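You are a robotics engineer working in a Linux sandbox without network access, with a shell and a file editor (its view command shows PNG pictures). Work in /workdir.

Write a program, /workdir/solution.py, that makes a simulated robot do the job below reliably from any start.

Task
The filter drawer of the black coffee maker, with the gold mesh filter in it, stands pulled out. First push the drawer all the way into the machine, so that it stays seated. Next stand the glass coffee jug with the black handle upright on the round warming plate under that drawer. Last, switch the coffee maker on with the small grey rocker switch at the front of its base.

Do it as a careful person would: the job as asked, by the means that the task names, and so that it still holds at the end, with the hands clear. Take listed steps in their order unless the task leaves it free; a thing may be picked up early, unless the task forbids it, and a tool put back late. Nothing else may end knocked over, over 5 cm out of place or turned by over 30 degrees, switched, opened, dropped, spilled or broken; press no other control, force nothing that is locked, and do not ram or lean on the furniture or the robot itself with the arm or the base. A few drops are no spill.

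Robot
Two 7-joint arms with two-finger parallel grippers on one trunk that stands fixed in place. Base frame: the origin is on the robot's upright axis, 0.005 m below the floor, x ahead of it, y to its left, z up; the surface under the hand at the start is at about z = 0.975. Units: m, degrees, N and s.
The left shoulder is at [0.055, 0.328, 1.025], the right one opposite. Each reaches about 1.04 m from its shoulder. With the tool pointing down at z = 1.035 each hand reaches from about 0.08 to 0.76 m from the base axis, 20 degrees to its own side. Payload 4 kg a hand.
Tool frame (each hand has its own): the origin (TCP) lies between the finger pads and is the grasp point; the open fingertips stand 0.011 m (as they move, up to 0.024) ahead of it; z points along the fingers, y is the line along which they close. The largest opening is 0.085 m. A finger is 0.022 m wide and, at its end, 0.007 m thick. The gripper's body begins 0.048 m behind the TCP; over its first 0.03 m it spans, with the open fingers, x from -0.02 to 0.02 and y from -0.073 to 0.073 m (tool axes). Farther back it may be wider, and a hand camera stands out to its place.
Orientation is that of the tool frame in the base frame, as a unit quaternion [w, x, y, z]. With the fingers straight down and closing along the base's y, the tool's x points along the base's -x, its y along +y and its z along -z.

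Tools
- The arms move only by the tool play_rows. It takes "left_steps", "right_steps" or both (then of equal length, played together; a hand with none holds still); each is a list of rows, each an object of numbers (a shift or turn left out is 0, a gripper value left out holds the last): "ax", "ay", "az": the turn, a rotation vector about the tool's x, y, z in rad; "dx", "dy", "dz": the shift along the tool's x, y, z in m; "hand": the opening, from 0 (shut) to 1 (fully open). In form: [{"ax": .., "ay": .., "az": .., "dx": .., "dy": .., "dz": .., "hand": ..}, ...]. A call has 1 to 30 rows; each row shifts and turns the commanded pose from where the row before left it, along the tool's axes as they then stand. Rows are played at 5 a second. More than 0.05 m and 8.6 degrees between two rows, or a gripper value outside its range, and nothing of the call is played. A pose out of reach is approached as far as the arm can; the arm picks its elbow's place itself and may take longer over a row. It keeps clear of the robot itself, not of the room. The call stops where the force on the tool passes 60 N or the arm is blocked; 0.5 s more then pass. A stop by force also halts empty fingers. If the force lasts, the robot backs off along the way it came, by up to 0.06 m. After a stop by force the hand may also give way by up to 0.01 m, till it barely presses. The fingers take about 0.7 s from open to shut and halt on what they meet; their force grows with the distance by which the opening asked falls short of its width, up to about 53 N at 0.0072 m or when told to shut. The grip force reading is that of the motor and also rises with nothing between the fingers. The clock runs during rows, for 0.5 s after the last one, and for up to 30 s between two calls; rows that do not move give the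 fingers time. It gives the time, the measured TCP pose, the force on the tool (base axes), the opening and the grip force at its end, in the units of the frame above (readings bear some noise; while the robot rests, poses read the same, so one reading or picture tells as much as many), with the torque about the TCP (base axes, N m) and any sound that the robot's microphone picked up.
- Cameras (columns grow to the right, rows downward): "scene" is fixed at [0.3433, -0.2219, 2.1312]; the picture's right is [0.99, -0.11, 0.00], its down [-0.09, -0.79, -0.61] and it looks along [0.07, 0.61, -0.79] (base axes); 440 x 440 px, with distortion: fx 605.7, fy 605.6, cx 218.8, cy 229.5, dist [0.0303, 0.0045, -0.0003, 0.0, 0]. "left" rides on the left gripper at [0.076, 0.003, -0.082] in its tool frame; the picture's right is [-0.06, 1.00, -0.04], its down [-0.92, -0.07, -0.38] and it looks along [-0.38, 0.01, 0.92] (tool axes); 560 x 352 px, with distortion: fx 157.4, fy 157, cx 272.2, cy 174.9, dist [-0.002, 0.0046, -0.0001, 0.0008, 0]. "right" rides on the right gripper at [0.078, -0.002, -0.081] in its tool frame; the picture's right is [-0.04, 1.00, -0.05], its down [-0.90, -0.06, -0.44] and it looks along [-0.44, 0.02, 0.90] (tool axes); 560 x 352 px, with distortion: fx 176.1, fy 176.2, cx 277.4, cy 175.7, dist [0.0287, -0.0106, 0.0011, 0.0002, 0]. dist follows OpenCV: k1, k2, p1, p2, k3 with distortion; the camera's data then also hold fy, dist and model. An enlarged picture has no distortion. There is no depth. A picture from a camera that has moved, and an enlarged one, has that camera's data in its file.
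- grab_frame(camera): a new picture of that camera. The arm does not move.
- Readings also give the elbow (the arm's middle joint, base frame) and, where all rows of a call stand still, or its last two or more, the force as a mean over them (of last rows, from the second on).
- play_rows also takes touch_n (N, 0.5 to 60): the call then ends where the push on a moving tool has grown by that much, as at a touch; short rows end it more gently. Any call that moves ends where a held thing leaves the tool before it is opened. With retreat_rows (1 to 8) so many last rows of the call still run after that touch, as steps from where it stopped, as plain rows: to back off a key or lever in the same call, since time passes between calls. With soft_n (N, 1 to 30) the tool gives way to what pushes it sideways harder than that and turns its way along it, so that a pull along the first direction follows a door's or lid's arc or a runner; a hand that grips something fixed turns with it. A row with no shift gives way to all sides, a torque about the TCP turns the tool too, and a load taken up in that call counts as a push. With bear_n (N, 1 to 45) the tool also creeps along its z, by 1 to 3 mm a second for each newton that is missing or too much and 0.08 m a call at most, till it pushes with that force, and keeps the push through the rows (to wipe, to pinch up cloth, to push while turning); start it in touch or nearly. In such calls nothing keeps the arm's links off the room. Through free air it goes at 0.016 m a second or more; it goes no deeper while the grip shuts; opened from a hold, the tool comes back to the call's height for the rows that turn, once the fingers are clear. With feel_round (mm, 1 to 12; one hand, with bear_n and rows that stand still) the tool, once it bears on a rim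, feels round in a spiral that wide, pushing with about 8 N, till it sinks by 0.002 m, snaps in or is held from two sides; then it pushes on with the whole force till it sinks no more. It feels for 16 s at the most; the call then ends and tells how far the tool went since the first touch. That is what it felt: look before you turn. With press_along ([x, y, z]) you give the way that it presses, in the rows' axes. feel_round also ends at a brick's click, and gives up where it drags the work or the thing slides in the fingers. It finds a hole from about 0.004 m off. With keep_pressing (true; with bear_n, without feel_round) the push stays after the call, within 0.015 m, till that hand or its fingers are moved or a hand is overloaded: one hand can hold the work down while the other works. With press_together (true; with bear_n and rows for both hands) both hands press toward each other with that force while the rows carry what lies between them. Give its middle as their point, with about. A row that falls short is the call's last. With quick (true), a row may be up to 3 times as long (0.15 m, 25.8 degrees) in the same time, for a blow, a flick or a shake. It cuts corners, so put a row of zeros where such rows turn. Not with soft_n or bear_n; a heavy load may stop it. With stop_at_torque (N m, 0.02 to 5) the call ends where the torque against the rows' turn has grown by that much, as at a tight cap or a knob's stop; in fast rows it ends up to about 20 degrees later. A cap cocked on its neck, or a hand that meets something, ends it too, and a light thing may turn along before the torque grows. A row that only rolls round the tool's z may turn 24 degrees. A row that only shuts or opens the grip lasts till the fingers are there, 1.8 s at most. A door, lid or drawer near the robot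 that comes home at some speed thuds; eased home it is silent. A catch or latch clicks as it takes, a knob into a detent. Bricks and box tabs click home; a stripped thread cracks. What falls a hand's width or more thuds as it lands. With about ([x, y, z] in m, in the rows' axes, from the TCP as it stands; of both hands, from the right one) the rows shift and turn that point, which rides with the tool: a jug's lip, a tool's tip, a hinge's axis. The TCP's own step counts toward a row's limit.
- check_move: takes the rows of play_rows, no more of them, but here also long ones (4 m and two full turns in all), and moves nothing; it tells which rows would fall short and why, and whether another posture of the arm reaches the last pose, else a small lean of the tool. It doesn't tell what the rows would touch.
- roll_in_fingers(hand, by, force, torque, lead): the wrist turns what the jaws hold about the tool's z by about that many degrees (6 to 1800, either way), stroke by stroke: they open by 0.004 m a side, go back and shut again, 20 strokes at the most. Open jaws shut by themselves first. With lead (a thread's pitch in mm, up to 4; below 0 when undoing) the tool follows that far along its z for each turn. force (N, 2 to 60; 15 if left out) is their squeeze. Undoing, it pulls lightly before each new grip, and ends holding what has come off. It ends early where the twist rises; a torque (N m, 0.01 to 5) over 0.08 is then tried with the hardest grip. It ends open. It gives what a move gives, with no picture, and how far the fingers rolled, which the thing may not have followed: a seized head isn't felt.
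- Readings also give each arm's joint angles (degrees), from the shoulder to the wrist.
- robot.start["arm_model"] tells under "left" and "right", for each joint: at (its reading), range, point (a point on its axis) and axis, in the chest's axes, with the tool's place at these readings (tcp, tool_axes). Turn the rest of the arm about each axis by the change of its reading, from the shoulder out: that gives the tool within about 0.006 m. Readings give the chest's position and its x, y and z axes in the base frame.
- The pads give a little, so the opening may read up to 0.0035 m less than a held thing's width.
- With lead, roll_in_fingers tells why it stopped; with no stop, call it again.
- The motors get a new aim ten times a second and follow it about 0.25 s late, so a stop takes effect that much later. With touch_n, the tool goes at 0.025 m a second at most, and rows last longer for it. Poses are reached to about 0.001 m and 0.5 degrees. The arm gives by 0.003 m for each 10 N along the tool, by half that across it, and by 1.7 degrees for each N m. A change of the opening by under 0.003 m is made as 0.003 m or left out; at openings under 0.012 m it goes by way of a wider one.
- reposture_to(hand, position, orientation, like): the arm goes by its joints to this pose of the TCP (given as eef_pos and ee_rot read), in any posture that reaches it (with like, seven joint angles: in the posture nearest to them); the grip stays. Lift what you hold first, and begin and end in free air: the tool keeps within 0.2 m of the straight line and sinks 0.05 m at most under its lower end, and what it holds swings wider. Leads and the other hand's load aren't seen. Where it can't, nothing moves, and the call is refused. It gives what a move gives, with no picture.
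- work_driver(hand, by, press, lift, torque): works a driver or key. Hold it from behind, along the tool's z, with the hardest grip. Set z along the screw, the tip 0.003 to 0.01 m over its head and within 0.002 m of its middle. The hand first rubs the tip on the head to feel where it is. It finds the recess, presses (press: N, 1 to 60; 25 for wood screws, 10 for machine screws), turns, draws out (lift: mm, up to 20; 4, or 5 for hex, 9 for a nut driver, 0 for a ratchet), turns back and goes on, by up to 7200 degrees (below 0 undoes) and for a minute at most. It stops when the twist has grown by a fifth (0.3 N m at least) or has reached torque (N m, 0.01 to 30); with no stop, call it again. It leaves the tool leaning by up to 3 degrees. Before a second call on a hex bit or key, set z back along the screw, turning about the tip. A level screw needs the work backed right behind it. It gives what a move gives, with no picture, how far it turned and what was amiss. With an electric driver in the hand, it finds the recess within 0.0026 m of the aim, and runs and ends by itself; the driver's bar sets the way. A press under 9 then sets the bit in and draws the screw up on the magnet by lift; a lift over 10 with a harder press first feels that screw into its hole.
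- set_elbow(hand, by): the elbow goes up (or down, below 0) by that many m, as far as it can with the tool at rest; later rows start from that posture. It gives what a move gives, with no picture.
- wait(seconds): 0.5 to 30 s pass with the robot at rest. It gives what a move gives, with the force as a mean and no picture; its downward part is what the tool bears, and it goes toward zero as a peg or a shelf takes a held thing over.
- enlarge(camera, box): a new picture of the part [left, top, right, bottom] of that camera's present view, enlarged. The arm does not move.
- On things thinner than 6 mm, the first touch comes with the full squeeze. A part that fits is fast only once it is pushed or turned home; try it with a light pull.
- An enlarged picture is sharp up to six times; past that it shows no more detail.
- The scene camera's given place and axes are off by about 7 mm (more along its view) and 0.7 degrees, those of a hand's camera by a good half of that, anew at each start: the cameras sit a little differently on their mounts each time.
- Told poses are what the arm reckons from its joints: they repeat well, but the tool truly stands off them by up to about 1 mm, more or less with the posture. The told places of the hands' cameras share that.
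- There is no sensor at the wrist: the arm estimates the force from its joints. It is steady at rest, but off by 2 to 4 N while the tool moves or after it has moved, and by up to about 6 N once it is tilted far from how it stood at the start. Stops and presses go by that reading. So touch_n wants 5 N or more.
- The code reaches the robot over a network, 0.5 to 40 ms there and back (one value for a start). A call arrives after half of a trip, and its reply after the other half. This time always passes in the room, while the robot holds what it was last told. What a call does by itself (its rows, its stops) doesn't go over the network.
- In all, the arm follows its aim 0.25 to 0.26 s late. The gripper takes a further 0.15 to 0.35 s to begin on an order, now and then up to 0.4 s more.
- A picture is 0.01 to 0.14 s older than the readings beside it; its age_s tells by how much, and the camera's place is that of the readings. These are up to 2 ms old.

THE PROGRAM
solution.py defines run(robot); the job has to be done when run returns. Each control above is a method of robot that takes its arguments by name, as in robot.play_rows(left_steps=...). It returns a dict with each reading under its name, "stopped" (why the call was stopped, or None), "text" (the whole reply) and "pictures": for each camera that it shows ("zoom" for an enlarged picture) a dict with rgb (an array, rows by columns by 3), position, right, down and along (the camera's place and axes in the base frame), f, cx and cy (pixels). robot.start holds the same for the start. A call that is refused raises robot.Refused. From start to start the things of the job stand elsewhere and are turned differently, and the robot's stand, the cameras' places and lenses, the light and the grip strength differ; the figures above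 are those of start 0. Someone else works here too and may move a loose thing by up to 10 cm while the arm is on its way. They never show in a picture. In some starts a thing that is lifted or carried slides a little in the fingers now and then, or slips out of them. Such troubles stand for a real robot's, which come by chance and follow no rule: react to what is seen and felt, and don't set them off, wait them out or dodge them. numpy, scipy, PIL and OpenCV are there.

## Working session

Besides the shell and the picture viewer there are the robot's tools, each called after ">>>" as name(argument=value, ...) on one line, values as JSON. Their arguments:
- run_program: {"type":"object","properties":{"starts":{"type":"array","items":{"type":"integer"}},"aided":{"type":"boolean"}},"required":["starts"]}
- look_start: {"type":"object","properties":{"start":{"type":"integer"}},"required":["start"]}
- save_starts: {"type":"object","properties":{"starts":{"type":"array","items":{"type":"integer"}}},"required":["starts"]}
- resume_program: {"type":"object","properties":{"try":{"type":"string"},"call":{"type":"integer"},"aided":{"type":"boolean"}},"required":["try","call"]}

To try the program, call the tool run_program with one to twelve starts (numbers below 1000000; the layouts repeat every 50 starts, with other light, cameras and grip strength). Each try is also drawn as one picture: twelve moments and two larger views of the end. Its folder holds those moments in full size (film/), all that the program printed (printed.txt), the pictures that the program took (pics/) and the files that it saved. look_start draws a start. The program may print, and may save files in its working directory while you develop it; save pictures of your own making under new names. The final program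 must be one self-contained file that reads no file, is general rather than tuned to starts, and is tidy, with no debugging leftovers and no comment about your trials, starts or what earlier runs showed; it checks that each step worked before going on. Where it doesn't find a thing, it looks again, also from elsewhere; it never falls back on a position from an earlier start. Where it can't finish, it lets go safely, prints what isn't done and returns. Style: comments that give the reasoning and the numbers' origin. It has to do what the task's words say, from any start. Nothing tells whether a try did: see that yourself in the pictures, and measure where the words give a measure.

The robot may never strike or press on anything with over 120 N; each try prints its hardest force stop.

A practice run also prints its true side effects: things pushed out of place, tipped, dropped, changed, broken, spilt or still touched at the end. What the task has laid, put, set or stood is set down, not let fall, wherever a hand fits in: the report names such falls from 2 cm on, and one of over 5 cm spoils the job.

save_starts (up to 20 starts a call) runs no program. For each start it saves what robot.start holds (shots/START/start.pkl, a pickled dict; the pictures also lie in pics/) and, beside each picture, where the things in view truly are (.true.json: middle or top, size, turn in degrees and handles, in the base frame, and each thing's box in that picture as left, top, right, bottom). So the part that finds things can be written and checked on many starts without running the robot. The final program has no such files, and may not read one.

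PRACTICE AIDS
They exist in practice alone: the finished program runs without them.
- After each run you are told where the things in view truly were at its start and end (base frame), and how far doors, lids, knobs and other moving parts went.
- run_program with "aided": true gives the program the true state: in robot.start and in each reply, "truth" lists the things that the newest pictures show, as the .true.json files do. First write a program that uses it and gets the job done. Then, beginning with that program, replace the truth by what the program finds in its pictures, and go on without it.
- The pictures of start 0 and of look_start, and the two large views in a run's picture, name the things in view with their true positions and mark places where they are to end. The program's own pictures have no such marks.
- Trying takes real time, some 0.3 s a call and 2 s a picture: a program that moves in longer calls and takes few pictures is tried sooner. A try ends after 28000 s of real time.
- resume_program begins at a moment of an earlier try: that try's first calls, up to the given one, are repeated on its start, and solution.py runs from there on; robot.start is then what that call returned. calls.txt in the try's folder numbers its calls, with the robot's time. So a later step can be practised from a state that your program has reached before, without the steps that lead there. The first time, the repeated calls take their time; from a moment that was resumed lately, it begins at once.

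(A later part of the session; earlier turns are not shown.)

View /workdir/dev/ends_069.png

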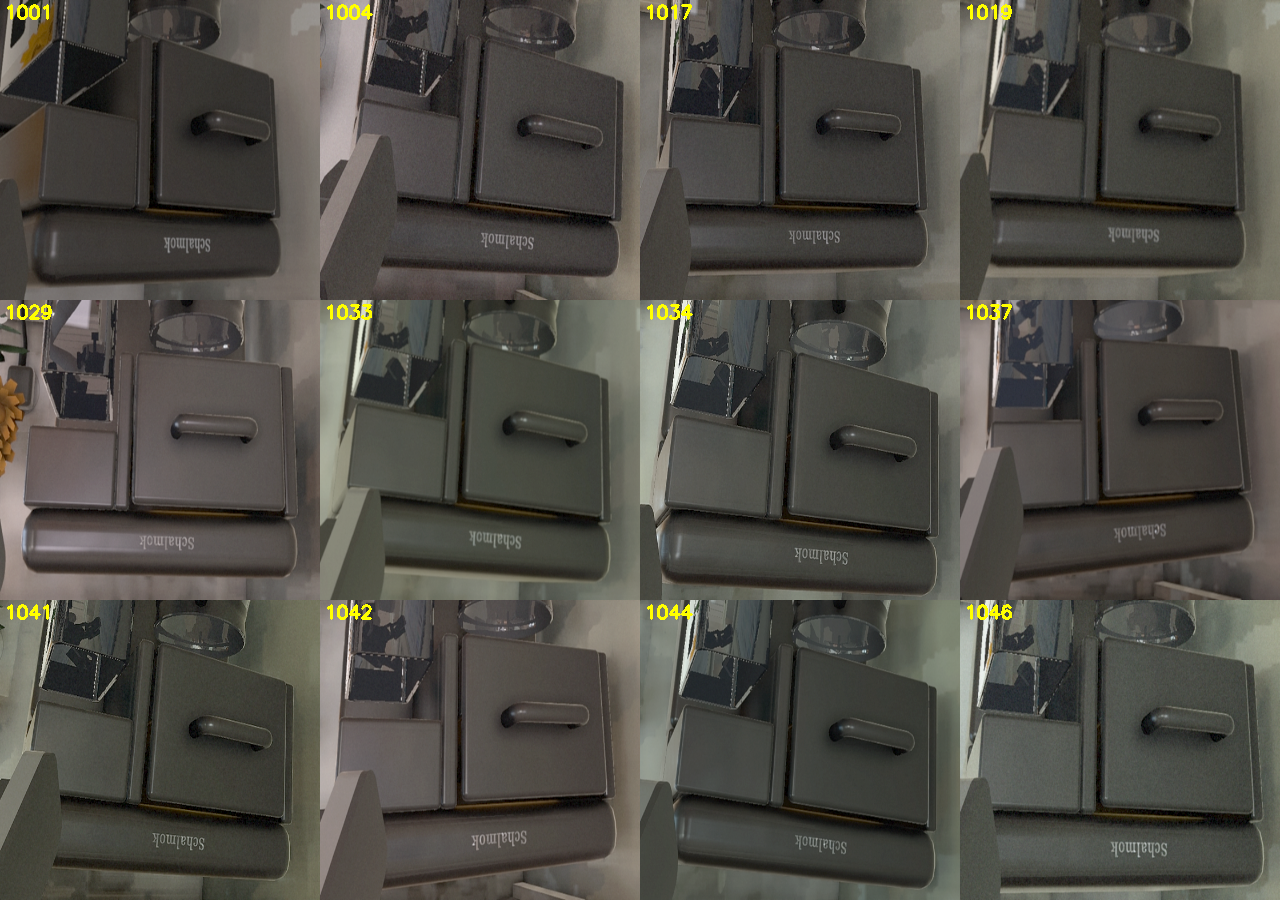

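View /workdir/runs/069_start1042/film.png

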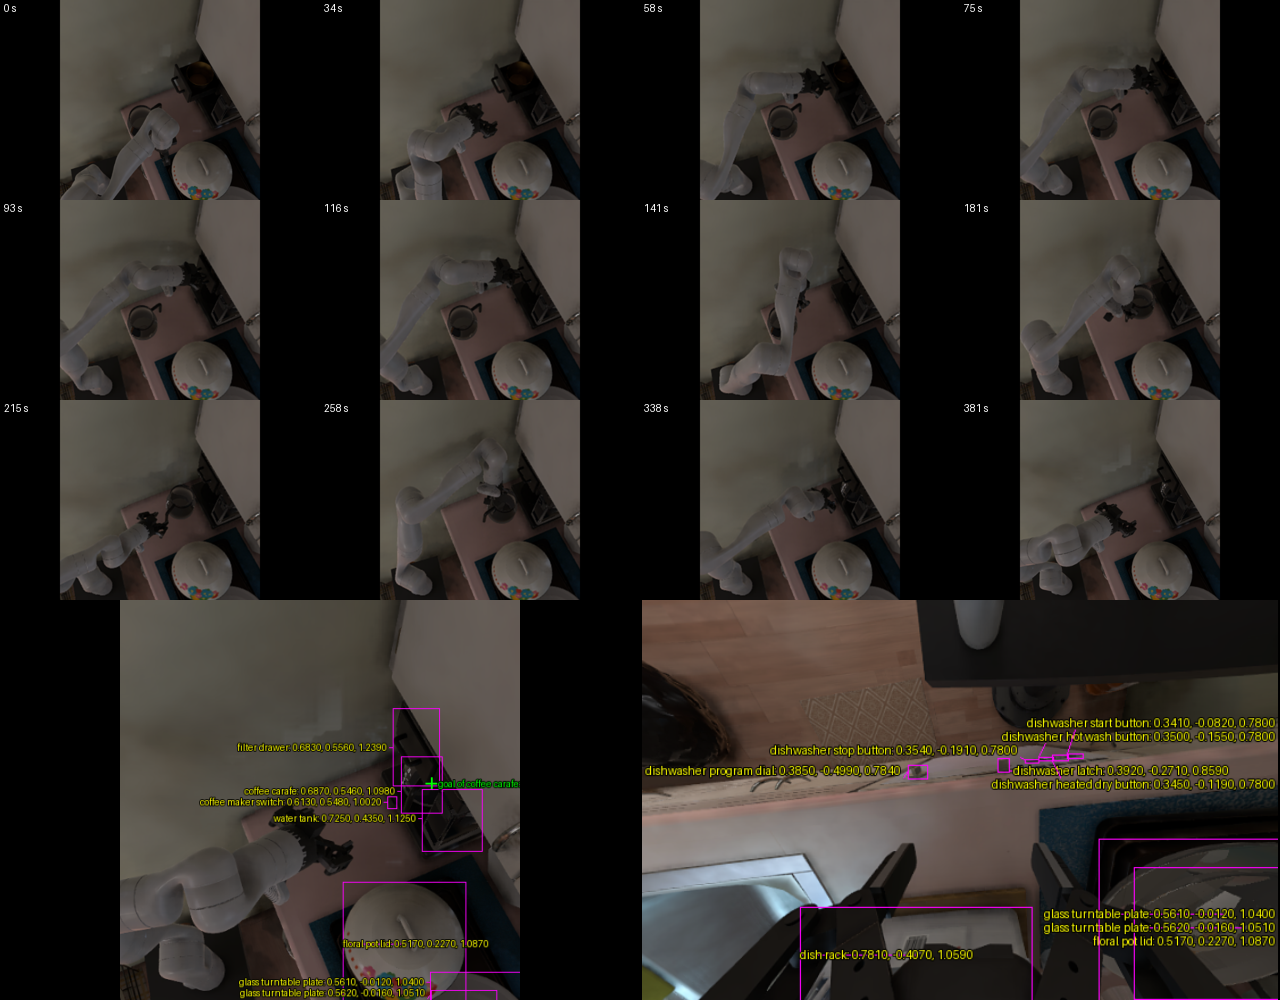

